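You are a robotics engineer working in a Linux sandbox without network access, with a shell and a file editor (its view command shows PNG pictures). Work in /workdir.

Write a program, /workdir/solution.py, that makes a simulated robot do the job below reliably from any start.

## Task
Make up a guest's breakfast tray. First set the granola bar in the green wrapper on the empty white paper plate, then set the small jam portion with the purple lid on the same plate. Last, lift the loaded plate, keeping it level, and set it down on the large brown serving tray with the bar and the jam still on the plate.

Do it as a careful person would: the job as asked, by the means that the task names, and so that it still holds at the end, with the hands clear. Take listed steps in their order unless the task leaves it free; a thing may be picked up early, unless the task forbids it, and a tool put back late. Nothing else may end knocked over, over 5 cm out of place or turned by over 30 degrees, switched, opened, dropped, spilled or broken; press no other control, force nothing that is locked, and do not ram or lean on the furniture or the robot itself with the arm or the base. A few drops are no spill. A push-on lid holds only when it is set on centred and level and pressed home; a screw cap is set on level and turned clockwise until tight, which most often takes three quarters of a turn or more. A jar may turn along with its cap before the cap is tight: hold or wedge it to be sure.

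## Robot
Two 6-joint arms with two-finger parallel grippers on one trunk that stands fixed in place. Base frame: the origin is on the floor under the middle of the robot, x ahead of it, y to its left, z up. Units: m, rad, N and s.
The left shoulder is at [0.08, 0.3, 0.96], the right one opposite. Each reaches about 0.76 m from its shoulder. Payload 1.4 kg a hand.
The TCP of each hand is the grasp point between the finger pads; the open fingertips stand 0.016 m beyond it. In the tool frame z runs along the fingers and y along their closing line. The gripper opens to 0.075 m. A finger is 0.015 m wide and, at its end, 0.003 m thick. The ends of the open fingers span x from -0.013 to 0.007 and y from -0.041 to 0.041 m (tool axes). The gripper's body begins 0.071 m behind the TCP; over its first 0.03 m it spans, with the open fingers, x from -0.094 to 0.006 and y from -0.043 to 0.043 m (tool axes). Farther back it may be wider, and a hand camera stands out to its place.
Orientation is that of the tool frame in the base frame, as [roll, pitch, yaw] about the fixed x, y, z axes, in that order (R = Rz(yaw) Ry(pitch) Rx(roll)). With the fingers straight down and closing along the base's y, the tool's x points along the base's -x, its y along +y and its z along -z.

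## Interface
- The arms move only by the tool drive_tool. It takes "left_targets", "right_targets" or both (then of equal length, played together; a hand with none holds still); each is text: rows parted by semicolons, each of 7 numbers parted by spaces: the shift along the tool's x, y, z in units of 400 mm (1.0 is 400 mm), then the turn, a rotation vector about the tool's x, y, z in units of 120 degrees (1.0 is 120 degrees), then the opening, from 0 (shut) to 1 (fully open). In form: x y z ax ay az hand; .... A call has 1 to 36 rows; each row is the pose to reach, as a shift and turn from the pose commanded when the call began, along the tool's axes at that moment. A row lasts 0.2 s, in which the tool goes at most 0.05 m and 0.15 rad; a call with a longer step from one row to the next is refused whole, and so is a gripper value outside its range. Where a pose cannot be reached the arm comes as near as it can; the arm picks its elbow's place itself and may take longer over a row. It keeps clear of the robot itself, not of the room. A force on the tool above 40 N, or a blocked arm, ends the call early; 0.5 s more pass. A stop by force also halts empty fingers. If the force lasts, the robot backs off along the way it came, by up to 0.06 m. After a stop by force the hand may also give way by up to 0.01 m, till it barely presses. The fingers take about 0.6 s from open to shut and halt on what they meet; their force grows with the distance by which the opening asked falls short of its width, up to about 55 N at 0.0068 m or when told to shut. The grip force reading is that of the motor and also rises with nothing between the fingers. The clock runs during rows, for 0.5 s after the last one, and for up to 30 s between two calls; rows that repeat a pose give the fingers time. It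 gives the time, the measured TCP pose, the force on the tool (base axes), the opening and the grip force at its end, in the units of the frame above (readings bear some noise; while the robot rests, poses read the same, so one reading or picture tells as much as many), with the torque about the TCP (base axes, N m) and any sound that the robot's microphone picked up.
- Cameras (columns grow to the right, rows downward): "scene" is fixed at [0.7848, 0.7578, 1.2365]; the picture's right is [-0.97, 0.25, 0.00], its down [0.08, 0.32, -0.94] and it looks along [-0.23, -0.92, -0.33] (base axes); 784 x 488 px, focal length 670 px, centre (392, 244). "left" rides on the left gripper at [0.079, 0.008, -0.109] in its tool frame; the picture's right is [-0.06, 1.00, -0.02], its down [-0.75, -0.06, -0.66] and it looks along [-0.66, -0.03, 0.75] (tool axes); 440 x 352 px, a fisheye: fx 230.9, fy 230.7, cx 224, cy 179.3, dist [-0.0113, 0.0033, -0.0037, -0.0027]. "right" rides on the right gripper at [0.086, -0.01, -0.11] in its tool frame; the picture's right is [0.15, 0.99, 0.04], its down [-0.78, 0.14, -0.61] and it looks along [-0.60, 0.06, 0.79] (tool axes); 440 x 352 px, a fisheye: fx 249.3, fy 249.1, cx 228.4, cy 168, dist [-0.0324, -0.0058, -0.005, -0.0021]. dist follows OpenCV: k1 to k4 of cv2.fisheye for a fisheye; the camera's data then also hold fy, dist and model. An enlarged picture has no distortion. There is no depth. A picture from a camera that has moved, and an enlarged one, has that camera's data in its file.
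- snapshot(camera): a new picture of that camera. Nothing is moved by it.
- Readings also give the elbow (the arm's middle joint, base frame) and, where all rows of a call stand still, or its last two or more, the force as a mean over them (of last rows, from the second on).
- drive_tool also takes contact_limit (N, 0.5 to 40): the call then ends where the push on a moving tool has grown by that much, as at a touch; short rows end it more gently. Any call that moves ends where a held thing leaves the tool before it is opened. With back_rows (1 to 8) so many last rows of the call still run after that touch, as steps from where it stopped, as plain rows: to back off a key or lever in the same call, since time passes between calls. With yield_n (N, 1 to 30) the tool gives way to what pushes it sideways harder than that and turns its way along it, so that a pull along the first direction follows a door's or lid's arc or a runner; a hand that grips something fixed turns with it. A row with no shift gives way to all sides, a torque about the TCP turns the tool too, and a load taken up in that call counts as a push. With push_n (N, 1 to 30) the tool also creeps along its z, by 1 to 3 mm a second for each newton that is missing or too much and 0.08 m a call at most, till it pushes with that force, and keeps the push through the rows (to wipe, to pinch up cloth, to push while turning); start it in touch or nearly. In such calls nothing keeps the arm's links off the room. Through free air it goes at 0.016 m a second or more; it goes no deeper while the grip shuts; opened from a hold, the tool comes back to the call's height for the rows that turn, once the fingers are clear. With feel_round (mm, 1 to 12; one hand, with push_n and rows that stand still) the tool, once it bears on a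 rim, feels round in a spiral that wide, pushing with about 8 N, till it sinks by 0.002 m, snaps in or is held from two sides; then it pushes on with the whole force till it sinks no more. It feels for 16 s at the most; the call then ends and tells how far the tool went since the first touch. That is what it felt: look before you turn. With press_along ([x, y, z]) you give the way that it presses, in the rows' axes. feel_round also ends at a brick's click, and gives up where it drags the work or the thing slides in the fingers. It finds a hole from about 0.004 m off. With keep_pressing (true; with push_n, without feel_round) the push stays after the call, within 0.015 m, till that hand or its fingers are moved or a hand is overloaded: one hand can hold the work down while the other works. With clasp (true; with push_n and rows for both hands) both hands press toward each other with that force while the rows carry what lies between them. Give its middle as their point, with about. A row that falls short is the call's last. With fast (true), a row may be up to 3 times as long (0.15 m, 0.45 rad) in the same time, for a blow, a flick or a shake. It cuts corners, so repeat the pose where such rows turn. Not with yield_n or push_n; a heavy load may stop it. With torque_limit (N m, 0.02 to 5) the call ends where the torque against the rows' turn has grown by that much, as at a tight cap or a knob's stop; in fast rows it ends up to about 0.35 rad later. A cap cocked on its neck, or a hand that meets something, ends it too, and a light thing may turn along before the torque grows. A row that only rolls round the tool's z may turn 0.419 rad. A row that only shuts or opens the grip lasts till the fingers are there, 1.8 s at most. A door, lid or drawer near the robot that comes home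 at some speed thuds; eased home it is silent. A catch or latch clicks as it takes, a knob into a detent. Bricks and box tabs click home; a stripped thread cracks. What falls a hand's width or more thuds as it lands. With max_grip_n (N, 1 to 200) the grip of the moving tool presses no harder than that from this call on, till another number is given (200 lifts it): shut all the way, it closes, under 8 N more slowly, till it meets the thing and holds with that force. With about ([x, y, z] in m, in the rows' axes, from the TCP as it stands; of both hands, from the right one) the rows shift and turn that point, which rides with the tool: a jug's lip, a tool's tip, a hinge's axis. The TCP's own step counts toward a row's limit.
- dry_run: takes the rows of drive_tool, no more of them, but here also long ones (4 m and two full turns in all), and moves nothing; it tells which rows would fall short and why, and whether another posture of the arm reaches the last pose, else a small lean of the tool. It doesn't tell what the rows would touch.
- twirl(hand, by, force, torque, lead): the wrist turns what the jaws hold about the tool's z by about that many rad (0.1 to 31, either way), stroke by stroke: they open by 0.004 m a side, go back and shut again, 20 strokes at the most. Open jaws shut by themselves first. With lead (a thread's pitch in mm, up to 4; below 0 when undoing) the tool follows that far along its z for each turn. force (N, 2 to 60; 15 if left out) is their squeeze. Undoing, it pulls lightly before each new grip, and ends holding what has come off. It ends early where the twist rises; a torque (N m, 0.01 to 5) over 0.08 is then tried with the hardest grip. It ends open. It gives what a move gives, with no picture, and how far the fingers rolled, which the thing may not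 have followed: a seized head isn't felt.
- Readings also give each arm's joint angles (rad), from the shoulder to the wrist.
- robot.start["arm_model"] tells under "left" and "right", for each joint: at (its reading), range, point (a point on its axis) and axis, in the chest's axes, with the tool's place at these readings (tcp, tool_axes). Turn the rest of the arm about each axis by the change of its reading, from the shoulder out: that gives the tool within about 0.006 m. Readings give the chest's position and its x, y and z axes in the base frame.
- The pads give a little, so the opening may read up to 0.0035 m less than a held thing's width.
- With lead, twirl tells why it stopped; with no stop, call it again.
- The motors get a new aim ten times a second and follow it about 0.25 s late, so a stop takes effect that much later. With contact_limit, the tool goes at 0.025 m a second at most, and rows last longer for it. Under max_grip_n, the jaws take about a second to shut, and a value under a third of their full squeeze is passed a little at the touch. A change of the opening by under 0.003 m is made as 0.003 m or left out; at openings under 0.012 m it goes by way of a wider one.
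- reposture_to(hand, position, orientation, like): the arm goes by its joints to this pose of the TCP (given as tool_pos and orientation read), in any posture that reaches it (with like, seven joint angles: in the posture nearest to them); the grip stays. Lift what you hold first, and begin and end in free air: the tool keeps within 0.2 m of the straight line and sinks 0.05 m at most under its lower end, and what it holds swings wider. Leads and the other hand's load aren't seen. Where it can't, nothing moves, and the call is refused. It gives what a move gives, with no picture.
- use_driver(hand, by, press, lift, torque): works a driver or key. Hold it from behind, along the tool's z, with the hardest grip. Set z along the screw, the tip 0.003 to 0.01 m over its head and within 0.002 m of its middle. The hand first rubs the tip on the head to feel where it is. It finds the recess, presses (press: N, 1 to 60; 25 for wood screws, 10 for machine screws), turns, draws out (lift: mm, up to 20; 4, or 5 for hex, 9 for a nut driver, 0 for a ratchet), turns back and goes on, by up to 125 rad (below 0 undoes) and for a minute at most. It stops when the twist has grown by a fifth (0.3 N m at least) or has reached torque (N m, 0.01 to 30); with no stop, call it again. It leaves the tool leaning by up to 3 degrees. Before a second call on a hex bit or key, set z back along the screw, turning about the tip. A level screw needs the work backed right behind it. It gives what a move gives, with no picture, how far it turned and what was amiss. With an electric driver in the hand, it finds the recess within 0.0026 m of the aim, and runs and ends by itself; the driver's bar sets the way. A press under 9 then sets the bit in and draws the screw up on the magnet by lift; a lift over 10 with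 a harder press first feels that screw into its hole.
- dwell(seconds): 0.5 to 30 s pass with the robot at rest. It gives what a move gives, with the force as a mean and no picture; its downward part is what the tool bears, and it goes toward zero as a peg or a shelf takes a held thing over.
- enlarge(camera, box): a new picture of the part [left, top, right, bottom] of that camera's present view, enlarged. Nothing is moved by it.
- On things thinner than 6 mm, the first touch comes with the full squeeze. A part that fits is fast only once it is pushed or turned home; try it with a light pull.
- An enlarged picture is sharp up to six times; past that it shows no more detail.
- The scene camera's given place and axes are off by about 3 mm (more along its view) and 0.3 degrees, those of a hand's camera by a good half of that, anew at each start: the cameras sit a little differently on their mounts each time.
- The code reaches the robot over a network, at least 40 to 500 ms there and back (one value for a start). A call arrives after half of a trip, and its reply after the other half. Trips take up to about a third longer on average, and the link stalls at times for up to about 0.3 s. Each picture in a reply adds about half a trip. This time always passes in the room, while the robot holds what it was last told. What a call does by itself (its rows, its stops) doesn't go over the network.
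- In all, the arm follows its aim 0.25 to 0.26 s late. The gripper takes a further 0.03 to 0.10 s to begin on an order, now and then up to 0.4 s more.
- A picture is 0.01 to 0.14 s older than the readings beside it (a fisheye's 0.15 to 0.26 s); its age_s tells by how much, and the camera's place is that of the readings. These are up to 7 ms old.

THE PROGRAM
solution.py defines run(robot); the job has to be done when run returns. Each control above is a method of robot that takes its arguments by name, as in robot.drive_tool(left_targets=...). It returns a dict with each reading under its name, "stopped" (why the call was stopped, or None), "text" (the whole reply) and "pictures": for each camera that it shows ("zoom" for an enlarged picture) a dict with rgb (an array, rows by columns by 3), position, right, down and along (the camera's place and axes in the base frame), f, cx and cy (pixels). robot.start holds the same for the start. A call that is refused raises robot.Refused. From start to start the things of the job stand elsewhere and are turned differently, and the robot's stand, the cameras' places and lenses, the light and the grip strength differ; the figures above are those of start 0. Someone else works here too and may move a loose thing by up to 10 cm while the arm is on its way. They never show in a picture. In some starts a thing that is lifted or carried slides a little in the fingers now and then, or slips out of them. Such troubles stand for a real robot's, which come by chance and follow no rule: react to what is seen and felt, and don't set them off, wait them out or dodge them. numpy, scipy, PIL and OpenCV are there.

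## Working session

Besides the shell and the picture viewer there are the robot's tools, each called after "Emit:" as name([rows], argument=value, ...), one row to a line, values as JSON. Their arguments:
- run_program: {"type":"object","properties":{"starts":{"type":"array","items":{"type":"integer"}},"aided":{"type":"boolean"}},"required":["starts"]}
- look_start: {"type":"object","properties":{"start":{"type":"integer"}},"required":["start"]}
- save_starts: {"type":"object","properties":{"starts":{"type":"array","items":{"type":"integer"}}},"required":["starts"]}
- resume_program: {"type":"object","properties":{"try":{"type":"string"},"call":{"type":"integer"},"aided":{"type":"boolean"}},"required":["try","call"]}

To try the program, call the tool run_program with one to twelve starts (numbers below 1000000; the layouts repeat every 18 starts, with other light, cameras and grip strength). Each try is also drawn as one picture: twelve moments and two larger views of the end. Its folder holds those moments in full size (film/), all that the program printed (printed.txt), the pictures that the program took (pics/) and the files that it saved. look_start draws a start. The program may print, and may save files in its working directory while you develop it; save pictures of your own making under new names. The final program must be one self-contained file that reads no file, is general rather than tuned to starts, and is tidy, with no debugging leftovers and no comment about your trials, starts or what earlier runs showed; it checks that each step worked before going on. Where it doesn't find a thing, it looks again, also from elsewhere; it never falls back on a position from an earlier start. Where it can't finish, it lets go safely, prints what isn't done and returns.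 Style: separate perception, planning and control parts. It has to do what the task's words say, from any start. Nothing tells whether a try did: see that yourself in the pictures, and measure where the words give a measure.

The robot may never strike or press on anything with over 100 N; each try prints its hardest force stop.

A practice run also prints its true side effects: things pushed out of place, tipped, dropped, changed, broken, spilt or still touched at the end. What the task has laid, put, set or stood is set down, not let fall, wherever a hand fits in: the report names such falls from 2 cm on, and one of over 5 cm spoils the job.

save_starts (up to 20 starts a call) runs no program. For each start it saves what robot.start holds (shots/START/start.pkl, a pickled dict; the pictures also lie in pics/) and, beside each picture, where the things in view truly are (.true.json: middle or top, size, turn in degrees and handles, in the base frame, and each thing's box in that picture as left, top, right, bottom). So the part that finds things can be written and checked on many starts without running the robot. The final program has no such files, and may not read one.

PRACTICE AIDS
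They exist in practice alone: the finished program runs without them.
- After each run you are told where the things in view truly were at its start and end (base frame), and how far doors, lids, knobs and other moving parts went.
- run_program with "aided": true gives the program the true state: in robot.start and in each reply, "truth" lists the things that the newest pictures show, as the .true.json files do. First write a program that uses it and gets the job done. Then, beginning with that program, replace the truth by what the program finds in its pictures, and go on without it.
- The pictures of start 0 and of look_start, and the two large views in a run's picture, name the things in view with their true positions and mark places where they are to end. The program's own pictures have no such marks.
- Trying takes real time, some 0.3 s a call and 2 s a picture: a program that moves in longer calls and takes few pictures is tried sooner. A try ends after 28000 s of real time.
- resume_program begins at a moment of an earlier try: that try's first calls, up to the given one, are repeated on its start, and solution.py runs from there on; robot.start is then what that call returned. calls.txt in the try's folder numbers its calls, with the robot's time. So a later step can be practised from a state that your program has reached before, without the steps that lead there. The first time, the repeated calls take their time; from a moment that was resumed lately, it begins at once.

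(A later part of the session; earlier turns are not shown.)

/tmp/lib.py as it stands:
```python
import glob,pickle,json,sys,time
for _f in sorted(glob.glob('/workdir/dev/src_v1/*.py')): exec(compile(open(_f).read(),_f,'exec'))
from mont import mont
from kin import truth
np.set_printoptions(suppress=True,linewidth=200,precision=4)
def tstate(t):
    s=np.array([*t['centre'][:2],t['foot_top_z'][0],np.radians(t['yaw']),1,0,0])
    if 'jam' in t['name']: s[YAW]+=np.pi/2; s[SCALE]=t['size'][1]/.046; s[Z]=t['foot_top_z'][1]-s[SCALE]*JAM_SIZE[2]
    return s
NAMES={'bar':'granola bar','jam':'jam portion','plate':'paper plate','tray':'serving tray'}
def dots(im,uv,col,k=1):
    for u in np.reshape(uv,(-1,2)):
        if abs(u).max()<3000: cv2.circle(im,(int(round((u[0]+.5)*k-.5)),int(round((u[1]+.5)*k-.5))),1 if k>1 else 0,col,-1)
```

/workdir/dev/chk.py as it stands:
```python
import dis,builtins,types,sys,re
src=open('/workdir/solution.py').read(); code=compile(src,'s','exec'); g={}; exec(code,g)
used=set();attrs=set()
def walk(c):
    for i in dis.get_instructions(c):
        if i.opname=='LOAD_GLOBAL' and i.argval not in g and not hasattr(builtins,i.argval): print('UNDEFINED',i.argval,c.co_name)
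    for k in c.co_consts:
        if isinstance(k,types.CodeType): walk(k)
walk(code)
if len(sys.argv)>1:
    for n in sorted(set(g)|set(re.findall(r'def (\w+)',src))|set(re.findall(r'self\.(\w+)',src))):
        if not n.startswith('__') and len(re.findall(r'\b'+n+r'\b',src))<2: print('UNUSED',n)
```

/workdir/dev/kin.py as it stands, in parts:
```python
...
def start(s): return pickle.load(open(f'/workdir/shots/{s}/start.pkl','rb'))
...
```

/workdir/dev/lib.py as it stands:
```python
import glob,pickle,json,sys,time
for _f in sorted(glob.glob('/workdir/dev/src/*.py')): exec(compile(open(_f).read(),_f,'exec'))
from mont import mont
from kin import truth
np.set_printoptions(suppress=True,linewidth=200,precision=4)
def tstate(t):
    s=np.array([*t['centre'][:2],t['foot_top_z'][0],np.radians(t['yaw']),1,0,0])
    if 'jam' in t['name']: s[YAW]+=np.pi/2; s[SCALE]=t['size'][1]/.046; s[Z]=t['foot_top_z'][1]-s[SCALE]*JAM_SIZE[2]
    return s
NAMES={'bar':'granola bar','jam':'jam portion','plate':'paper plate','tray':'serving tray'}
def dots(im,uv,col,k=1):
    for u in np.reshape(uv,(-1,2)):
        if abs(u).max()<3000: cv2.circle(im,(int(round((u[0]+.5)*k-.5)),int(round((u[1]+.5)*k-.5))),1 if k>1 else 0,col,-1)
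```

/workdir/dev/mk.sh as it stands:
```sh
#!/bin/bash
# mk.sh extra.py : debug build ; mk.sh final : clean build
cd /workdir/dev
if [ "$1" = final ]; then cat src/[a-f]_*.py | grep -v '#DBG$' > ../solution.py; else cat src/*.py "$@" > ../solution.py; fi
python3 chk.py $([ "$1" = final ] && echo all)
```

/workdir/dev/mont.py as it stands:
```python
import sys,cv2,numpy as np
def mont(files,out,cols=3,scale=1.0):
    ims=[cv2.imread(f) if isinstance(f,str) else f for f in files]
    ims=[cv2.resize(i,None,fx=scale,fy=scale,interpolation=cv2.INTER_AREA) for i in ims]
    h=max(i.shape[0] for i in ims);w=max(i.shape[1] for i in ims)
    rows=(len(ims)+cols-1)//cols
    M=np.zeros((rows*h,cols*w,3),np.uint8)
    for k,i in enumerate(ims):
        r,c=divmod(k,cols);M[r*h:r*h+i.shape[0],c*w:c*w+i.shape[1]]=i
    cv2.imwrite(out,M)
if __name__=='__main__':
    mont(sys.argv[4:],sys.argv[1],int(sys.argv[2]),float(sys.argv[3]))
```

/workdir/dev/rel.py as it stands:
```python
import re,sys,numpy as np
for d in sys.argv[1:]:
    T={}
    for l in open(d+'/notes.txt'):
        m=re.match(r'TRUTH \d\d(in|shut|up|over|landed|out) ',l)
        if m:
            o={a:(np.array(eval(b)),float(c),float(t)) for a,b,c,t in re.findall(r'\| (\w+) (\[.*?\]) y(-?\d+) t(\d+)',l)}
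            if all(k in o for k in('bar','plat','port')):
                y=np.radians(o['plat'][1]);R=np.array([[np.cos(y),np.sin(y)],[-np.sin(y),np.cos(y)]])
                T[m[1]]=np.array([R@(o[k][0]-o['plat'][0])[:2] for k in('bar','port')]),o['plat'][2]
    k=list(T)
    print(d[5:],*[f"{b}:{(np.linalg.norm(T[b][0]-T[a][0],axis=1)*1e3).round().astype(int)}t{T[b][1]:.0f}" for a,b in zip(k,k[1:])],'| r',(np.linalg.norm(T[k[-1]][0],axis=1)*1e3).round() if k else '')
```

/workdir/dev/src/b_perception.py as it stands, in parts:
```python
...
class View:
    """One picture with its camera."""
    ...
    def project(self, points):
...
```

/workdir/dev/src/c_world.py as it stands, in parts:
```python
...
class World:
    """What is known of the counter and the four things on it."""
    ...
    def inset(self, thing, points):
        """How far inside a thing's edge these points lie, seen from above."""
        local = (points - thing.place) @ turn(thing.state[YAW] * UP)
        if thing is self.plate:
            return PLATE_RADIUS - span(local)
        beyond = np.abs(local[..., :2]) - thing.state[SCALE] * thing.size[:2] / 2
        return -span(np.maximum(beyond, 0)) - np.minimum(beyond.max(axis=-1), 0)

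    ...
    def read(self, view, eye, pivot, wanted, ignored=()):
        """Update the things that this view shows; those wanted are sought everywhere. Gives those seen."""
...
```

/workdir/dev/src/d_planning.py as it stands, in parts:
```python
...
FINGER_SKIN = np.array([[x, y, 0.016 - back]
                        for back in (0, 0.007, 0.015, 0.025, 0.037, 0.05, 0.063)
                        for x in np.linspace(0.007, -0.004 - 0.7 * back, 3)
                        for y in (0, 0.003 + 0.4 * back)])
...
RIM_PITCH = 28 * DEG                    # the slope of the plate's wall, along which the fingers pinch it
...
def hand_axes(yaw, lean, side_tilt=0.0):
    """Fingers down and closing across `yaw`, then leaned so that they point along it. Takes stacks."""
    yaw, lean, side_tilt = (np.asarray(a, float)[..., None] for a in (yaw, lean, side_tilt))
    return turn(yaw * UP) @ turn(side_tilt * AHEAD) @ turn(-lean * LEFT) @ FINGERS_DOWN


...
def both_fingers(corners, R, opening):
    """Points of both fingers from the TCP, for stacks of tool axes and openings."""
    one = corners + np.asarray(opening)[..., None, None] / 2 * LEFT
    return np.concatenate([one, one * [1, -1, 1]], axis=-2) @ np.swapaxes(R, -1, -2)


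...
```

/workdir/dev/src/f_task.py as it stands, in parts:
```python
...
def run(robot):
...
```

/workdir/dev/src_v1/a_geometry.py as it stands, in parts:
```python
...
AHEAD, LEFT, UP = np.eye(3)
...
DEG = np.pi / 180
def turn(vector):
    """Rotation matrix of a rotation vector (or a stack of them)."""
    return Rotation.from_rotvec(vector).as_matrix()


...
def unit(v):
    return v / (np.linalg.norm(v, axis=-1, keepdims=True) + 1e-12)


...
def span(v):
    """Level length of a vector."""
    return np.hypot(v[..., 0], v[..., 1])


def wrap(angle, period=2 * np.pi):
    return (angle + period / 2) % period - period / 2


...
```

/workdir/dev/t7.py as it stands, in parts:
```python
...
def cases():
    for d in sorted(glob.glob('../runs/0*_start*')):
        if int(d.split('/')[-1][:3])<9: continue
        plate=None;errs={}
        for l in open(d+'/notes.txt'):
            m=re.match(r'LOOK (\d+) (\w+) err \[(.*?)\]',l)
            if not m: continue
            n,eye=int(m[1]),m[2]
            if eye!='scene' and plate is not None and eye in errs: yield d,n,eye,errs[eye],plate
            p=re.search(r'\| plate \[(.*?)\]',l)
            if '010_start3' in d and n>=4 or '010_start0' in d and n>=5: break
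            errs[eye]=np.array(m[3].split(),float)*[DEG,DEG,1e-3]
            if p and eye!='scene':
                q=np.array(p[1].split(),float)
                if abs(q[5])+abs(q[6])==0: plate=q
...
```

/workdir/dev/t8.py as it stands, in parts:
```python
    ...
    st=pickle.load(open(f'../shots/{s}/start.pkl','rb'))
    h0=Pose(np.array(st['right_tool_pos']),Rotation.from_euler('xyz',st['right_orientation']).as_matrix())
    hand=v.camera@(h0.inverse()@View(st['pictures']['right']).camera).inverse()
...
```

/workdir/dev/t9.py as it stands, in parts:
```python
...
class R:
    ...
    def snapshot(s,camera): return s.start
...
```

View /workdir/dev/m1.png

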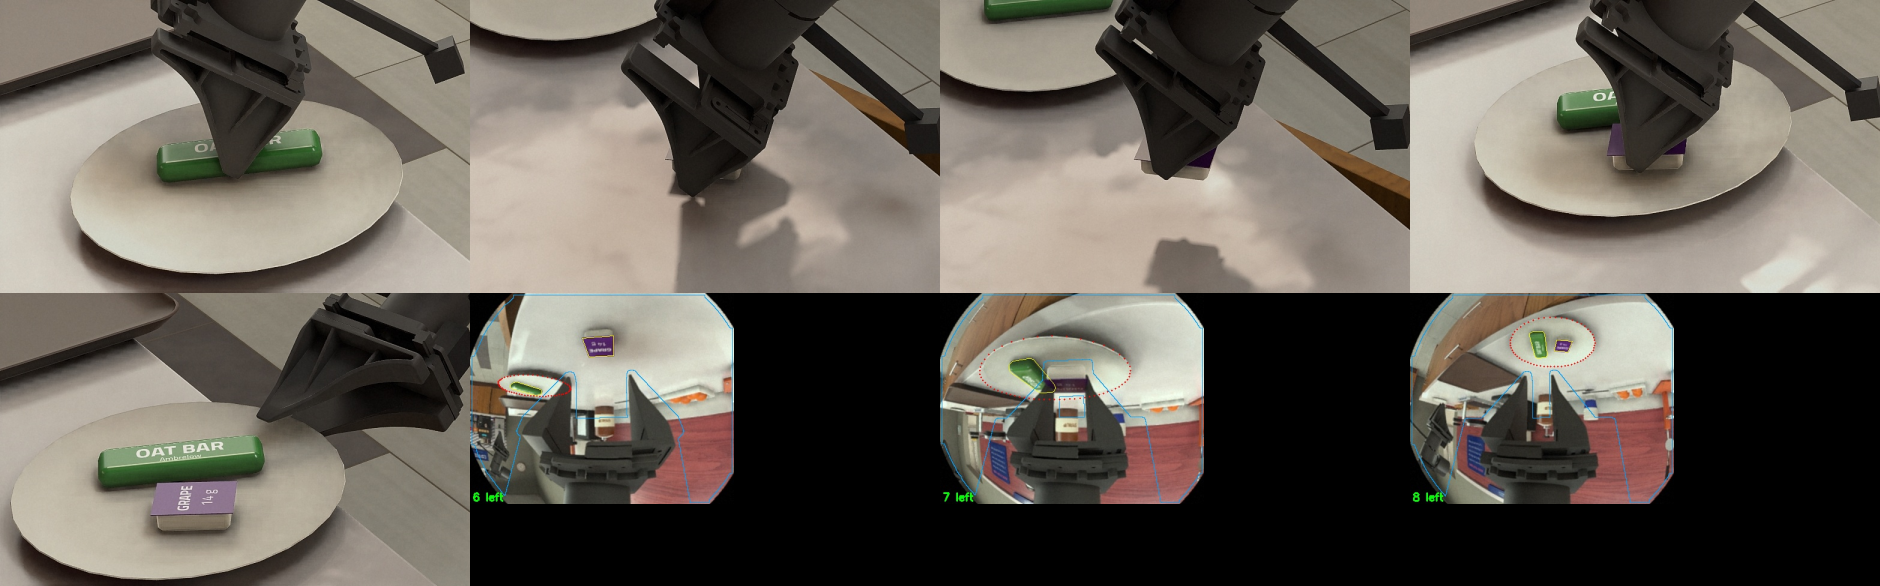

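```bash
cd /workdir/dev && cat > pin.py <<'EOF'
import re,sys,numpy as np,subprocess
for d in sys.argv[1:]:
    L=open(d+'/notes.txt').read().split('\n')
    I=[i for i,l in enumerate(L) if l.startswith('miss ')]
    if not I: continue
    i=I[-1];out=[];p0=None
    for l in L[i-1:i+16]:
        if re.match(r'TRUTH \d\dshut',l): break
        m=re.match(r'[lr] t .* true \[(.*?)\] lag \[(.*?)\].* w (\S+) (\S+)',l)
        if m:
            p=np.array(m[1].split(),float)*1e3;lag=float(m[2].split()[2])
            p0=p if p0 is None else p0
            out.append(f"w{float(m[3])*1e3:4.1f} f{float(m[4]):3.1f} z{p[2]-p0[2]:5.1f} l{lag:4.1f}")
    r=subprocess.run(['python3','rel.py',d],capture_output=True,text=True).stdout
    print(d[8:].ljust(12),'|'.join(out[1:]),np.array(L[i][6:-1].split(),float).round(),re.search(r'shut:.*?\]t\d+',r)[0] if 'shut' in r else '')
EOF
python3 pin.py ../runs/016_* ../runs/028_* ../runs/029_*; grep -n "" ../runs/029_start75/calls.txt | sed -n 84,96p | cut -c1-200
```

```text
016_start19  w18.3 f0.0 z -4.2 l 4.2|w11.3 f0.1 z -9.9 l 2.0|w 6.7 f0.3 z -9.5 l 4.4|w 2.9 f0.3 z -7.8 l 7.8|w 1.4 f50.6 z -8.3 l 7.3 [ 1.  2. -1.] shut:[1 3]t2
016_start20  w18.2 f0.2 z -6.6 l 2.1|w11.2 f0.0 z -9.7 l 2.5|w 6.2 f0.1 z-11.6 l 2.6|w 3.6 f3.4 z-11.5 l 4.4|w 2.9 f56.7 z-11.8 l 4.1 [0. 2. 1.] shut:[1 1]t1
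016_start27  w17.8 f0.2 z -6.7 l-2.2|w10.8 f0.1 z-10.8 l-2.8|w 7.7 f0.4 z-11.3 l-1.3|w 3.1 f2.6 z-10.2 l 1.5|w 1.7 f55.4 z -9.4 l 2.3 [1. 0. 0.] shut:[1 1]t2
016_start28  w18.2 f0.0 z -3.6 l-2.1|w11.2 f0.0 z -5.3 l-0.3|w 6.3 f0.0 z -6.8 l 0.2|w 4.6 f0.0 z -6.4 l 2.4|w 1.4 f52.0 z -6.3 l 2.5 [-1.  0. -3.] shut:[2 1]t1
016_start29  w18.5 f0.1 z -5.9 l-6.2|w11.6 f0.0 z -8.6 l-5.4|w 6.9 f0.0 z -9.6 l-4.4|w 4.0 f0.0 z -9.1 l-2.1|w 1.7 f50.4 z -8.5 l-1.5 [-0.  1. -1.] shut:[8 4]t2
016_start30  w17.6 f0.1 z -4.5 l 1.3|w10.6 f0.1 z -7.4 l 1.9|w 6.4 f0.2 z -7.7 l 3.6|w 2.9 f54.5 z -7.7 l 5.4|w 2.6 f55.1 z -7.8 l 5.3 [ 0.  1. -2.] shut:[1 1]t1
016_start31  w18.3 f0.0 z -5.4 l 2.7|w11.3 f0.0 z -9.3 l 2.3|w 6.6 f0.1 z -9.8 l 3.8|w 4.5 f0.4 z -9.7 l 5.7|w 2.6 f54.6 z-10.1 l 5.3 [ 1.  2. -0.] shut:[2 1]t1
016_start32  w18.3 f0.1 z -3.9 l 3.7|w11.3 f0.1 z -7.5 l 3.6|w 6.8 f0.1 z -9.8 l 3.3|w 9.4 f0.1 z -9.8 l 5.0|w 2.3 f59.8 z -8.0 l 6.8 [1. 2. 0.] shut:[0 1]t3
016_start33  w18.1 f0.0 z -3.4 l 4.4|w11.0 f0.0 z -7.1 l 4.2|w 7.8 f0.0 z -9.0 l 4.3|w 4.0 f0.9 z-10.2 l 4.9|w 2.7 f51.4 z-10.3 l 4.8 [1. 1. 0.] shut:[0 1]t1
016_start34  w18.1 f0.1 z -4.8 l 2.6|w11.1 f0.1 z -7.4 l 3.5|w 6.2 f0.2 z -9.1 l 3.8|w 4.4 f0.2 z -8.6 l 6.0|w 1.7 f52.6 z -7.4 l 7.2 [ 1.  0. -2.] shut:[11 15]t4
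016_start35  w18.5 f0.1 z -3.5 l 4.5|w11.5 f0.1 z -8.9 l 2.6|w 7.0 f0.1 z -8.7 l 4.8|w 3.8 f0.3 z -7.6 l 7.7|w 1.4 f53.2 z -7.6 l 7.7 [1. 1. 0.] shut:[2 3]t2
028_start24  w19.2 f0.0 z -6.4 l 1.9|w15.2 f0.1 z -9.5 l 2.3|w 8.4 f0.1 z-10.6 l 3.2|w 3.0 f2.1 z -9.1 l 6.5|w 2.0 f9.2 z -8.3 l 7.3 [1. 2. 1.] shut:[3 4]t2
028_start62  w19.4 f0.0 z -5.1 l 4.2|w10.3 f0.1 z -9.9 l 2.9|w 8.0 f0.1 z-10.1 l 4.7|w 3.8 f0.2 z -9.7 l 6.9|w 2.3 f9.0 z -9.6 l 7.0 [0. 2. 1.] shut:[2 3]t1
028_start73  w19.3 f0.0 z -3.8 l 4.6|w10.4 f0.0 z -6.0 l 5.9|w 7.1 f0.2 z -9.0 l 4.9|w 3.6 f0.1 z -8.0 l 7.7|w 2.2 f8.8 z -8.3 l 7.4 [ 1.  2. -1.] shut:[1 1]t1
028_start75  w19.1 f0.1 z -5.6 l 1.6|w10.9 f5.4 z -8.7 l 2.0|w10.9 f4.9 z -8.6 l 4.1|w10.9 f5.2 z -8.9 l 5.6|w10.9 f4.7 z -8.8 l 5.7 [ 1. -3. -4.] shut:[1 4]t4
028_start86  w18.9 f0.0 z -5.4 l 2.0|w12.1 f0.0 z -7.3 l 3.6|w 8.1 f0.0 z -8.3 l 4.6|w 4.4 f0.3 z -9.1 l 5.5|w 3.1 f10.2 z -8.6 l 6.0 [ 0.  1. -1.] shut:[2 1]t1
028_start96  w17.5 f0.1 z -4.0 l 4.6|w10.5 f0.1 z -7.6 l 4.5|w 7.4 f0.0 z -9.6 l 4.5|w 4.3 f0.6 z -9.1 l 6.7|w 2.0 f9.4 z -9.2 l 6.6 [1. 3. 1.] shut:[6 8]t2
029_start10  w17.8 f0.0 z -3.0 l 2.7|w10.8 f0.2 z -6.1 l 3.1|w 5.7 f0.2 z -5.3 l 5.9|w 3.5 f0.5 z -5.2 l 7.7|w 2.2 f8.3 z -5.3 l 7.6 [ 1. -0. -3.] shut:[2 6]t2
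029_start108 w18.9 f0.1 z -4.2 l 1.7|w12.0 f0.0 z -6.6 l 2.8|w 7.8 f0.2 z -8.4 l 3.0|w 3.9 f0.5 z -6.9 l 6.2|w 2.8 f8.6 z -7.5 l 5.6 [ 1.  1. -2.] shut:[ 3 13]t2
029_start23  w18.7 f0.1 z -4.0 l 1.1|w15.1 f1.6 z -5.3 l 3.3|w 8.3 f0.0 z -7.9 l 2.7|w 4.0 f0.2 z -9.2 l 3.2|w 2.9 f9.9 z -8.0 l 4.4 [ 3.  1. -2.] shut:[2 0]t1
029_start38  w19.1 f0.0 z -4.2 l 4.2|w15.2 f0.0 z -8.5 l 3.4|w 8.3 f0.1 z-10.6 l 3.3|w 3.6 f3.6 z -8.8 l 6.8|w 2.6 f9.7 z -8.7 l 6.9 [1. 1. 0.] shut:[4 1]t2
029_start45  w19.5 f0.1 z -5.8 l 2.2|w12.5 f0.1 z -9.4 l 2.1|w 7.3 f0.2 z -9.0 l 4.5|w 4.4 f0.0 z -9.3 l 5.9|w 2.3 f9.1 z -8.8 l 6.4 [0. 1. 1.] shut:[2 7]t2
029_start47  w18.9 f0.0 z -3.9 l 1.2|w11.8 f0.1 z -6.8 l 1.8|w 7.8 f0.3 z -5.5 l 5.1|w 4.1 f0.0 z -3.9 l 8.5|w 2.2 f8.6 z -4.0 l 8.4 [-1. -2. -2.] shut:[1 3]t1
029_start49  w19.2 f0.1 z -5.8 l 3.4|w15.2 f0.0 z-10.1 l 2.6|w 7.8 f0.5 z -9.3 l 5.4|w 4.4 f0.1 z -8.0 l 8.4|w 3.3 f8.9 z -8.2 l 8.2 [ 1.  1. -1.] shut:[2 4]t1
029_start51  w19.3 f0.0 z -4.0 l 3.7|w12.2 f0.1 z -7.0 l 4.2|w 8.6 f0.0 z -8.7 l 4.5|w 4.0 f0.3 z -9.5 l 5.4|w 2.7 f9.1 z -8.4 l 6.5 [2. 3. 0.] shut:[1 6]t2
029_start52  w19.5 f0.1 z -4.9 l 3.9|w15.6 f0.0 z -9.8 l 2.5|w 7.0 f0.1 z -9.2 l 5.1|w 4.3 f0.1 z-10.3 l 5.7|w 2.3 f8.5 z -9.5 l 6.5 [2. 2. 2.] shut:[14 10]t3
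029_start62  w19.4 f0.0 z -3.9 l 3.8|w12.5 f0.0 z -7.1 l 4.1|w 6.8 f0.0 z -6.5 l 6.7|w 4.2 f0.4 z -5.5 l 9.5|w 2.3 f10.0 z -5.2 l 9.8 [-1.  0. -3.] shut:[4 9]t2
029_start75  w19.1 f0.0 z -5.7 l 3.5|w12.0 f0.2 z -9.5 l 3.2|w 8.5 f2.5 z-11.0 l 3.7|w 4.0 f0.5 z -6.6 l 9.9|w 2.9 f9.3 z -6.7 l 9.8 [-1.  0. -1.] shut:[13 39]t2
029_start96  w19.5 f0.0 z -5.7 l 2.4|w15.2 f0.0 z-10.1 l 1.5|w 6.6 f0.1 z -8.9 l 4.7|w 4.3 f0.0 z -9.5 l 5.9|w 2.0 f8.8 z -8.9 l 6.5 [1. 3. 0.] shut:[3 3]t2
84:84 123.9 s drive_tool
85:85 125.4 s drive_tool
86:86 125.6 s enlarge
87:87 127.1 s drive_tool
88:88 128.0 s drive_tool
89:89 128.9 s drive_tool
90:90 130.3 s drive_tool
91:91 132.1 s drive_tool
92:92 132.3 s enlarge
93:93 134.1 s drive_tool
94:94 135.2 s drive_tool
95:95 135.4 s enlarge
96:96 135.7 s snapshot
```

```bash
cd /workdir/dev && cat x4_base.py; echo -----; cat x5.py | head -50; python3 mont.py m1.png 4 0.6 ../runs/029_start{75,52,108,38}/close_0[78]*.jpg
```

```text
def run(robot):
    def show(tag):
        r=robot.snapshot(camera='scene')
        print(tag,*[f"| {t['name'].split()[1][:4]} {t['centre']} y{t['yaw']:.0f} t{t['tilt']}" for t in r.get("truth") or [] if t["name"] in ("granola bar", "paper plate", "jam portion")])
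    show('begin')
    S=Pose(np.array([0.273532324335165, -0.060468766738648316, 0.10212744877313376]),np.array([[0.34189603217574444, -0.4415283487904822, 0.8295539888378773], [0.4705416290308208, 0.8445527159384933, 0.2555802913957498], [-0.8134480183339954, 0.30295779774626275, 0.4965066910457813]]));I=Pose(np.zeros(3),np.eye(3))
    for i in range(6):
        a=I.toward(S,i/6);rows=[]
        for u in (.25,.75,1):
            s=a.inverse()@I.toward(S,(i+u)/6);rows.append(" ".join(f"{n:.6f}" for n in [*s.p/.4,*rotvec(s.R)/(120*DEG),0]))
        r=robot.drive_tool(right_targets="; ".join(rows));show((r['t'],r['right_gripper_width'],r['right_finger_force'],r['stopped']))
-----


def run(robot):
    def show(tag):
        r=robot.snapshot(camera='scene')
        T={t['name']:t for t in r['truth']};P=T['paper plate'];Q=turn(-P['yaw']*DEG*UP)
        print(tag,P['centre'],P['tilt'],*[(Q@(np.array(T[n]['centre'])-P['centre'])*1e3).round() for n in ('granola bar','jam portion')])
    O,KW,LIFT=0.0,dict(max_grip_n=6),.042
    Rr=Rotation.from_euler('xyz',robot.start['right_orientation']).as_matrix()
    def go(dz,n):
        r=robot.drive_tool(right_targets='; '.join(' '.join(f'{x:.6f}' for x in [*(Rr.T@UP*dz*(k+1)/n/.4),0,0,0,O/.075]) for k in range(n)),**KW);show((r['t'],r['right_gripper_width'],r['right_finger_force'],r['stopped']))
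    show('begin');go(0,2);go(LIFT*.7,4);go(LIFT*.3,2)
    S=Pose(np.array([0.273532324335165, -0.060468766738648316, 0.10212744877313376]),np.array([[0.34189603217574444, -0.4415283487904822, 0.8295539888378773], [0.4705416290308208, 0.8445527159384933, 0.2555802913957498], [-0.8134480183339954, 0.30295779774626275, 0.4965066910457813]]));I=Pose(np.zeros(3),np.eye(3))
    for i in range(6):
        a=I.toward(S,i/6);rows=[]
        for u in (.25,.75,1):
            s=a.inverse()@I.toward(S,(i+u)/6);rows.append(" ".join(f"{n:.6f}" for n in [*s.p/.4,*rotvec(s.R)/(120*DEG),O/.075]))
        r=robot.drive_tool(right_targets="; ".join(rows),**KW);show((r['t'],r['right_gripper_width'],r['right_finger_force'],r['stopped']))
```

View /workdir/dev/m1.png

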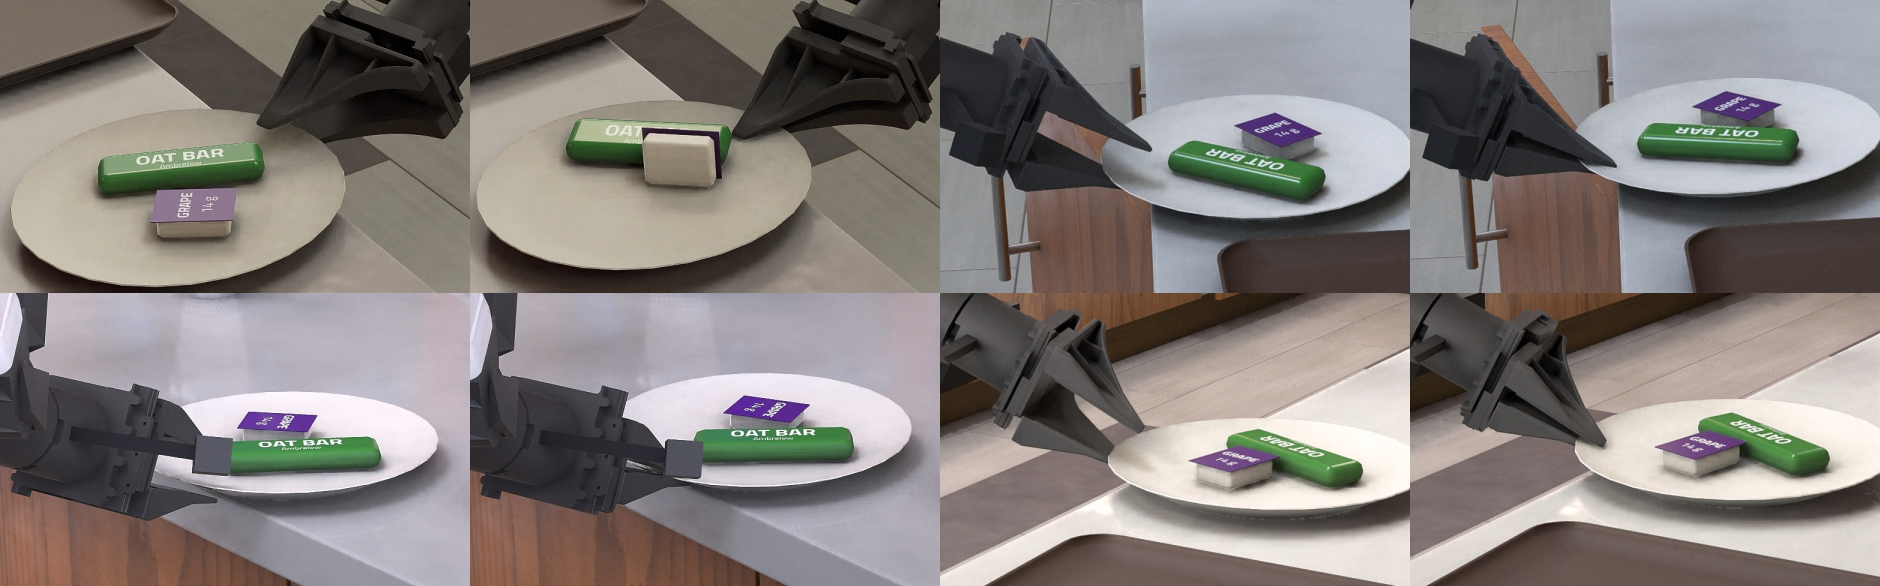

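```bash
cd /workdir/dev && cat > x7_base.py <<'EOF'


class Rig:
    def __init__(s,robot):
        s.robot=robot;s.R=Rotation.from_euler('xyz',robot.start['right_orientation']).as_matrix();s.p0=np.array(robot.start['right_tool_pos']);s.o=.026;s.last=None;s.z=0;s.a=0
        s.show('begin')
    def show(s,tag):
        r=s.robot.snapshot(camera='scene')
        T={t['name']:t for t in r['truth']};P=T['paper plate'];Q=turn(-P['yaw']*DEG*UP)
        now=np.array([[*(Q@(np.array(T[n]['centre'])-P['centre'])*1e3)[:2],T[n]['yaw']-P['yaw'],T[n]['tilt']] if n in T else [0]*4 for n in ('granola bar','jam portion')])
        d=now-(now if s.last is None else s.last);s.last=now
        print(f"{tag:16} t{r['t']} w{r['right_gripper_width']*1e3:.1f} f{r['right_finger_force']} z{(r['right_tool_pos'][2]-s.p0[2])*1e3:.1f}",P['centre'],'t',P['tilt'],'hop',*[f"{span(x):.0f}mm/{abs(wrap(x[2],360)):.0f}d" for x in d],now[:,3])
    def go(s,o,dz=0,n=1,ramp=True,tag=None,pitch=0,**kw):
        rows=[];ax=s.R.T@unit(np.cross(UP,s.R[:,2]))
        for k in range(n):
            u=(k+1)/n;oo=s.o+(o-s.o)*u if ramp else o
            rows.append(' '.join(f'{x:.6f}' for x in [*(s.R.T@UP*dz*u/.4),*(ax*pitch*u/120),max(oo,0)/.075]))
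        r=s.robot.drive_tool(right_targets='; '.join(rows),**kw);s.o=o;s.z+=dz;s.a+=pitch;s.R=s.R@turn(ax*pitch*DEG)
        if r['stopped']: print(r['stopped'])
        if tag: s.show(tag)
        return r
    def reset(s):
        s.go(.026,-s.z,4,pitch=-s.a,max_grip_n=7,tag='  open')
EOF
cat > x7.py <<'EOF'


def run(robot):
    g=Rig(robot)
    for o in (.018,.011,.007,.0035): g.go(o,(o-g.o)/2,max_grip_n=7,tag=f'old {o}')
    g.go(0,n=2,ramp=False,max_grip_n=7,tag='old shut');g.reset()
    for F in (200,7):
        g.go(.012,-.006,2,max_grip_n=F,tag=f'F{F} 12')
        g.go(.006,-.002,12,max_grip_n=F,tag=f'ramp 6')
        g.go(.001,0,20,max_grip_n=F,tag=f'ramp 1');g.reset()
    for F in (1,3):
        g.go(.012,-.007,2,max_grip_n=F,tag=f'F{F} 12')
        g.go(0,n=1,max_grip_n=F,tag='shut');g.go(0,n=1,max_grip_n=F,tag='again');g.go(0,n=1,max_grip_n=7,tag='7N');g.reset()
EOF
./mk.sh x7_base.py x7.py && python3 -c "import sys; sys.path.insert(0,'..'); import solution" && echo built
```

```text
built
```

Emit:
resume_program(try="029_start75", call=86, aided=true)

```text
start 75: the program crashed; ended at 126 s after 1 calls; force stops 0; side effects: none; picture: runs/030_start75/film.png
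truly, at the start (base frame, m): granola bar middle [0.631, 0.41, 0.877], turned 173.0 degrees; paper plate middle [0.595, 0.055, 0.878], turned 12.0 degrees; jam portion middle [0.621, 0.313, 0.877], turned -135.0 degrees; serving tray middle [0.638, -0.36, 0.878], turned 94.0 degrees; upper cutlery drawer middle [0.72, -0.456, 0.659], slid to 0.0 (shut 0.0, open 0.42)
truly, at the end (base frame, m): granola bar middle [0.58, 0.025, 0.883], turned 157.0 degrees; paper plate middle [0.595, 0.056, 0.878], turned 12.0 degrees; jam portion middle [0.598, 0.083, 0.882], turned -122.0 degrees; serving tray middle [0.638, -0.36, 0.878], turned 94.0 degrees
truly, parts that move: upper cutlery drawer slides from 0 (shut) to 420 (open) mm: 0 at the start, 0 to 0 on the way, 0 at the end; crockery cupboard door turns from 0 (shut) to 100 (open) degrees: 16.4 at the start, 16.4 to 16.4 on the way, 16.4 at the end
Traceback (most recent call last):
  File "solution.py", line 1529, in run
    g=Rig(robot)
  File "solution.py", line 1508, in __init__
    s.show('begin')
    ~~~~~~^^^^^^^^^
  File "solution.py", line 1514, in show
    print(f"{tag:16} t{r['t']} w{r['right_gripper_width']*1e3:.1f} f{r['right_finger_force']} z{(r['right_tool_pos'][2]-s.p0[2])*1e3:.1f}",P['centre'],'t',P['tilt'],'hop',*[f"{span(x):.0f}mm/{abs(wrap(x[2],360)):.0f}d" for x in d],now[:,3])
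                       ~^^^^^
KeyError: 't'
```

```bash
cd /workdir/dev && sed -i "s/^        d=now-(now/        r={'t':0,'right_gripper_width':0,'right_finger_force':0,'right_tool_pos':s.p0,**getattr(s,'r',{}),**r};d=now-(now/; s/^        if r\['stopped'\]: print/        s.r=r\n        if r['stopped']: print/" x7_base.py && ./mk.sh x7_base.py x7.py && python3 -c "import sys; sys.path.insert(0,'..'); import solution" && echo built
```

```text
built
```

Emit:
resume_program(try="029_start75", call=86, aided=true)

```text
start 75: the program ran to its end; ended at 176 s after 49 calls; force stops 0; side effects: the hand isn't clear of bar; picture: runs/031_start75/film.png
truly, at the start (base frame, m): granola bar middle [0.631, 0.41, 0.877], turned 173.0 degrees; paper plate middle [0.595, 0.055, 0.878], turned 12.0 degrees; jam portion middle [0.621, 0.313, 0.877], turned -135.0 degrees; serving tray middle [0.638, -0.36, 0.878], turned 94.0 degrees; upper cutlery drawer middle [0.72, -0.456, 0.659], slid to 0.0 (shut 0.0, open 0.42)
truly, at the end (base frame, m): granola bar middle [0.579, 0.021, 0.883], turned 141.0 degrees; paper plate middle [0.604, 0.052, 0.878], turned 4.0 degrees; jam portion middle [0.581, 0.064, 0.882], turned -131.0 degrees; serving tray middle [0.638, -0.36, 0.878], turned 94.0 degrees; mug middle [0.684, 0.129, 0.55], turned -118.0 degrees; mug middle [0.666, 0.238, 0.55], turned -130.0 degrees
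truly, parts that move: upper cutlery drawer slides from 0 (shut) to 420 (open) mm: 0 at the start, 0 to 0 on the way, 0 at the end
begin            t0 w0.0 f0 z0.0 [0.595, 0.056, 0.878] t 0 hop 0mm/0d 0mm/0d [0. 0.]
old 0.018        t127.3 w19.1 f0.0 z-6.5 [0.595, 0.056, 0.878] t 0 hop 0mm/0d 0mm/0d [0. 0.]
old 0.011        t128.5 w12.0 f0.6 z-10.1 [0.595, 0.056, 0.878] t 0 hop 0mm/0d 0mm/0d [0. 0.]
old 0.007        t129.9 w6.5 f0.0 z-7.0 [0.597, 0.056, 0.878] t 0 hop 7mm/8d 30mm/6d [1. 0.]
old 0.0035       t131.6 w3.3 f2.6 z-6.7 [0.598, 0.055, 0.879] t 1 hop 1mm/1d 2mm/0d [0. 1.]
old shut         t133.5 w2.9 f8.6 z-6.7 [0.598, 0.055, 0.88] t 2 hop 0mm/0d 1mm/0d [1. 2.]
  open           t135.2 w25.5 f0.1 z-0.3 [0.598, 0.055, 0.878] t 0 hop 1mm/0d 0mm/0d [0. 0.]
F200 12          t136.6 w12.4 f0.0 z-2.5 [0.6, 0.055, 0.878] t 0 hop 1mm/0d 1mm/0d [0. 0.]
ramp 6           t140.8 w5.6 f0.1 z-6.6 [0.6, 0.055, 0.878] t 0 hop 0mm/0d 0mm/0d [0. 0.]
ramp 1           t146.8 w1.6 f55.6 z-5.7 [0.6, 0.054, 0.881] t 2 hop 1mm/0d 0mm/2d [2. 2.]
  open           t148.6 w25.8 f0.0 z-0.2 [0.601, 0.054, 0.878] t 0 hop 1mm/0d 1mm/0d [0. 0.]
F7 12            t150.1 w10.9 f0.0 z-5.5 [0.601, 0.054, 0.878] t 0 hop 0mm/0d 0mm/0d [0. 0.]
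ramp 6           t153.7 w7.6 f0.0 z-7.6 [0.601, 0.054, 0.878] t 0 hop 0mm/0d 0mm/0d [0. 0.]
ramp 1           t159.2 w2.2 f9.0 z-5.9 [0.602, 0.052, 0.88] t 2 hop 0mm/0d 1mm/5d [2. 2.]
  open           t160.9 w26.4 f0.1 z0.0 [0.602, 0.053, 0.878] t 0 hop 1mm/0d 1mm/0d [0. 0.]
F1 12            t162.4 w11.4 f0.0 z-4.2 [0.602, 0.053, 0.878] t 0 hop 0mm/0d 0mm/0d [0. 0.]
shut             t163.9 w1.8 f23.8 z-4.7 [0.603, 0.052, 0.88] t 2 hop 1mm/0d 0mm/1d [2. 2.]
again            t165.2 w1.8 f24.0 z-4.7 [0.603, 0.052, 0.88] t 2 hop 0mm/0d 1mm/0d [2. 2.]
7N               t166.4 w1.8 f24.4 z-4.7 [0.603, 0.052, 0.88] t 2 hop 0mm/0d 0mm/0d [2. 2.]
  open           t168.2 w26.0 f0.0 z-0.1 [0.603, 0.052, 0.878] t 0 hop 1mm/0d 1mm/0d [0. 0.]
F3 12            t169.8 w10.9 f0.1 z-1.7 [0.603, 0.052, 0.878] t 0 hop 0mm/0d 0mm/0d [0. 0.]
shut             t171.3 w1.6 f30.1 z-4.8 [0.604, 0.052, 0.879] t 1 hop 2mm/1d 1mm/1d [1. 1.]
again            t172.5 w1.6 f30.6 z-4.8 [0.604, 0.051, 0.879] t 1 hop 1mm/0d 1mm/0d [1. 1.]
7N               t173.7 w1.6 f31.1 z-4.8 [0.604, 0.051, 0.879] t 1 hop 0mm/0d 0mm/0d [1. 1.]
  open           t175.5 w26.1 f0.0 z-0.1 [0.604, 0.052, 0.878] t 0 hop 0mm/0d 1mm/0d [0. 0.]
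```

```bash
cd /workdir/dev && cat > pin2.py <<'EOF'
from lib import *
import re,subprocess
rows=[]
for d in sys.argv[1:]:
    L=open(d+'/notes.txt').read().split('\n')
    I=[i for i,l in enumerate(L) if l.startswith('miss ')]
    if not I: continue
    i=I[-1];arr=lambda s:np.array(s.split(),float)
    p=arr(re.search(r'true \[(.*?)\]',L[i-1])[1])
    pl=arr(re.search(r'plate \[(.*?)\]',[l for l in L[:i] if l.startswith('LOOK') and 'plate' in l][-1])[1])
    m=re.search(r'yaw/roll \[(.*?)\] \[(.*?)\]',[l for l in L[:i] if l.startswith('rim')][-1]);yaw,roll=arr(m[1])*DEG
    o={a:(np.array(eval(b)),float(c)) for a,b,c,t in re.findall(r'\| (\w+) (\[.*?\]) y(-?\d+) t(\d+)',L[i+1])}
    if 'bar' not in o or 'plat' not in o: continue
    R=hand_axes(yaw,np.pi/2-RIM_PITCH)@turn(roll*UP)
    w=World(.96);w.bar.state=np.array([*o['bar'][0],o['bar'][1]*DEG,1,0,0])
    tips=p-pl[:3]+o['plat'][0]+both_fingers(FINGER_SKIN,R,.02)
    r=subprocess.run(['python3','rel.py',d],capture_output=True,text=True).stdout
    if 'shut' in r: rows.append((-w.inset(w.bar,tips).max()*1e3,d[8:],round(arr(m[2])[2]*1e3,1),round(span(tips-o['plat'][0]).min()*1e3),re.search(r'shut:.*?\]t\d+',r)[0],'ax',round(wrap(o['bar'][1]-yaw/DEG,180))))
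for r in sorted(rows): print(round(r[0],1),*r[1:])
EOF
python3 pin2.py ../runs/016_* ../runs/028_* ../runs/029_*
```

```text
6.3 028_start75 11.0 83 shut:[1 4]t4 ax -37
8.5 029_start75 8.3 84 shut:[13 39]t2 ax -41
9.5 029_start47 9.2 84 shut:[1 3]t1 ax -29
10.0 029_start51 12.9 81 shut:[1 6]t2 ax -38
13.1 016_start35 13.5 83 shut:[2 3]t2 ax -45
13.7 016_start19 15.7 82 shut:[1 3]t2 ax -43
14.2 016_start33 15.5 83 shut:[0 1]t1 ax -38
15.2 029_start49 16.7 84 shut:[2 4]t1 ax -45
15.5 029_start23 19.9 81 shut:[2 0]t1 ax -42
16.1 028_start24 17.4 83 shut:[3 4]t2 ax -45
17.0 028_start96 18.9 82 shut:[6 8]t2 ax -46
17.4 016_start34 18.6 83 shut:[11 15]t4 ax -48
17.9 029_start96 19.7 83 shut:[3 3]t2 ax -46
18.3 029_start52 21.0 82 shut:[14 10]t3 ax -47
19.1 029_start10 22.0 83 shut:[2 6]t2 ax -49
19.3 016_start32 21.9 82 shut:[0 1]t3 ax -51
21.0 028_start62 25.3 83 shut:[2 3]t1 ax -49
23.3 029_start45 26.0 83 shut:[2 7]t2 ax -53
23.7 029_start108 25.2 83 shut:[ 3 13]t2 ax -52
23.7 029_start62 25.0 84 shut:[4 9]t2 ax -49
25.0 016_start20 28.5 83 shut:[1 1]t1 ax -54
25.5 016_start27 25.8 83 shut:[1 1]t2 ax -53
51.7 016_start29 18.1 84 shut:[8 4]t2 ax -34
60.7 029_start38 38.9 83 shut:[4 1]t2 ax -40
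61.5 016_start31 32.8 82 shut:[2 1]t1 ax -44
61.9 028_start73 30.7 82 shut:[1 1]t1 ax -43
65.5 016_start28 35.1 84 shut:[2 1]t1 ax -41
67.6 028_start86 24.9 83 shut:[2 1]t1 ax -43
70.5 016_start30 26.7 83 shut:[1 1]t1 ax -47
```

```bash
cd /workdir/dev && cat >> x7_base.py <<'EOF'
    def pics(s,tag):
        r=s.r if hasattr(s,'r') else s.robot.start
        P=np.array(r['right_tool_pos'])+.012*s.R[:,2];s.k=getattr(s,'k',0)+1
        for cam,half in (('scene',.05),('right',.04)):
            v=View(s.robot.snapshot(camera=cam)['pictures'][cam]);u=v.project(P);h=v.focal[0]*half/np.linalg.norm(P-v.camera.p)*np.array([1,.7])
            cv2.imwrite(f'z{cam}{s.k:02d}{tag}.jpg',cv2.resize(s.robot.enlarge(camera=cam,box=[int(x) for x in (*(u-h),*(u+h))])['pictures']['zoom']['rgb'][...,::-1],(480,336)))
EOF
cat > x7.py <<'EOF'


def run(robot):
    g=Rig(robot);g.o=.011;g.pics('a')
    g.go(.007,-.002,max_grip_n=7,tag='7');g.pics('b')
    g.go(.0035,-.002,max_grip_n=7,tag='3');g.pics('c')
EOF
./mk.sh x7_base.py x7.py && python3 -c "import sys; sys.path.insert(0,'..'); import solution" && echo built
```

```text
built
```

Emit:
resume_program(try="029_start75", call=88, aided=true)

```text
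start 75: the program ran to its end; ended at 135 s after 17 calls; force stops 0; side effects: bench plate is still touched; picture: runs/032_start75/film.png
truly, at the start (base frame, m): granola bar middle [0.631, 0.41, 0.877], turned 173.0 degrees; paper plate middle [0.595, 0.055, 0.878], turned 12.0 degrees; jam portion middle [0.621, 0.313, 0.877], turned -135.0 degrees; serving tray middle [0.638, -0.36, 0.878], turned 94.0 degrees; upper cutlery drawer middle [0.72, -0.456, 0.659], slid to 0.0 (shut 0.0, open 0.42)
truly, at the end (base frame, m): granola bar middle [0.577, 0.021, 0.883], turned 146.0 degrees; paper plate middle [0.598, 0.056, 0.878], turned 9.0 degrees; jam portion middle [0.578, 0.069, 0.883], turned -127.0 degrees; serving tray middle [0.638, -0.36, 0.878], turned 94.0 degrees; mug middle [0.684, 0.129, 0.55], turned -118.0 degrees; mug middle [0.666, 0.238, 0.55], turned -130.0 degrees
truly, parts that move: upper cutlery drawer slides from 0 (shut) to 420 (open) mm: 0 at the start, 0 to 0 on the way, 0 at the end
begin            t0 w0.0 f0 z0.0 [0.595, 0.056, 0.878] t 0 hop 0mm/0d 0mm/0d [0. 0.]
7                t130.9 w6.1 f0.0 z4.0 [0.597, 0.057, 0.878] t 0 hop 8mm/8d 29mm/2d [1. 0.]
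3                t133.8 w3.4 f1.7 z3.0 [0.598, 0.056, 0.878] t 0 hop 2mm/0d 1mm/0d [0. 0.]
```

```bash
cd /workdir/dev && d=$(ls -d ../runs/032_*); python3 mont.py m1.png 3 1 $d/zscene*.jpg $d/zright*.jpg; for s in 52 108; do grep -n enlarge ../runs/029_start$s/calls.txt | sed -n 7p; done;  grep -n enlarge ../runs/016_start34/calls.txt | tail -6 | head -1
```

```text
87:87 134.1 s enlarge
87:87 104.4 s enlarge
86:86 124.0 s enlarge
```

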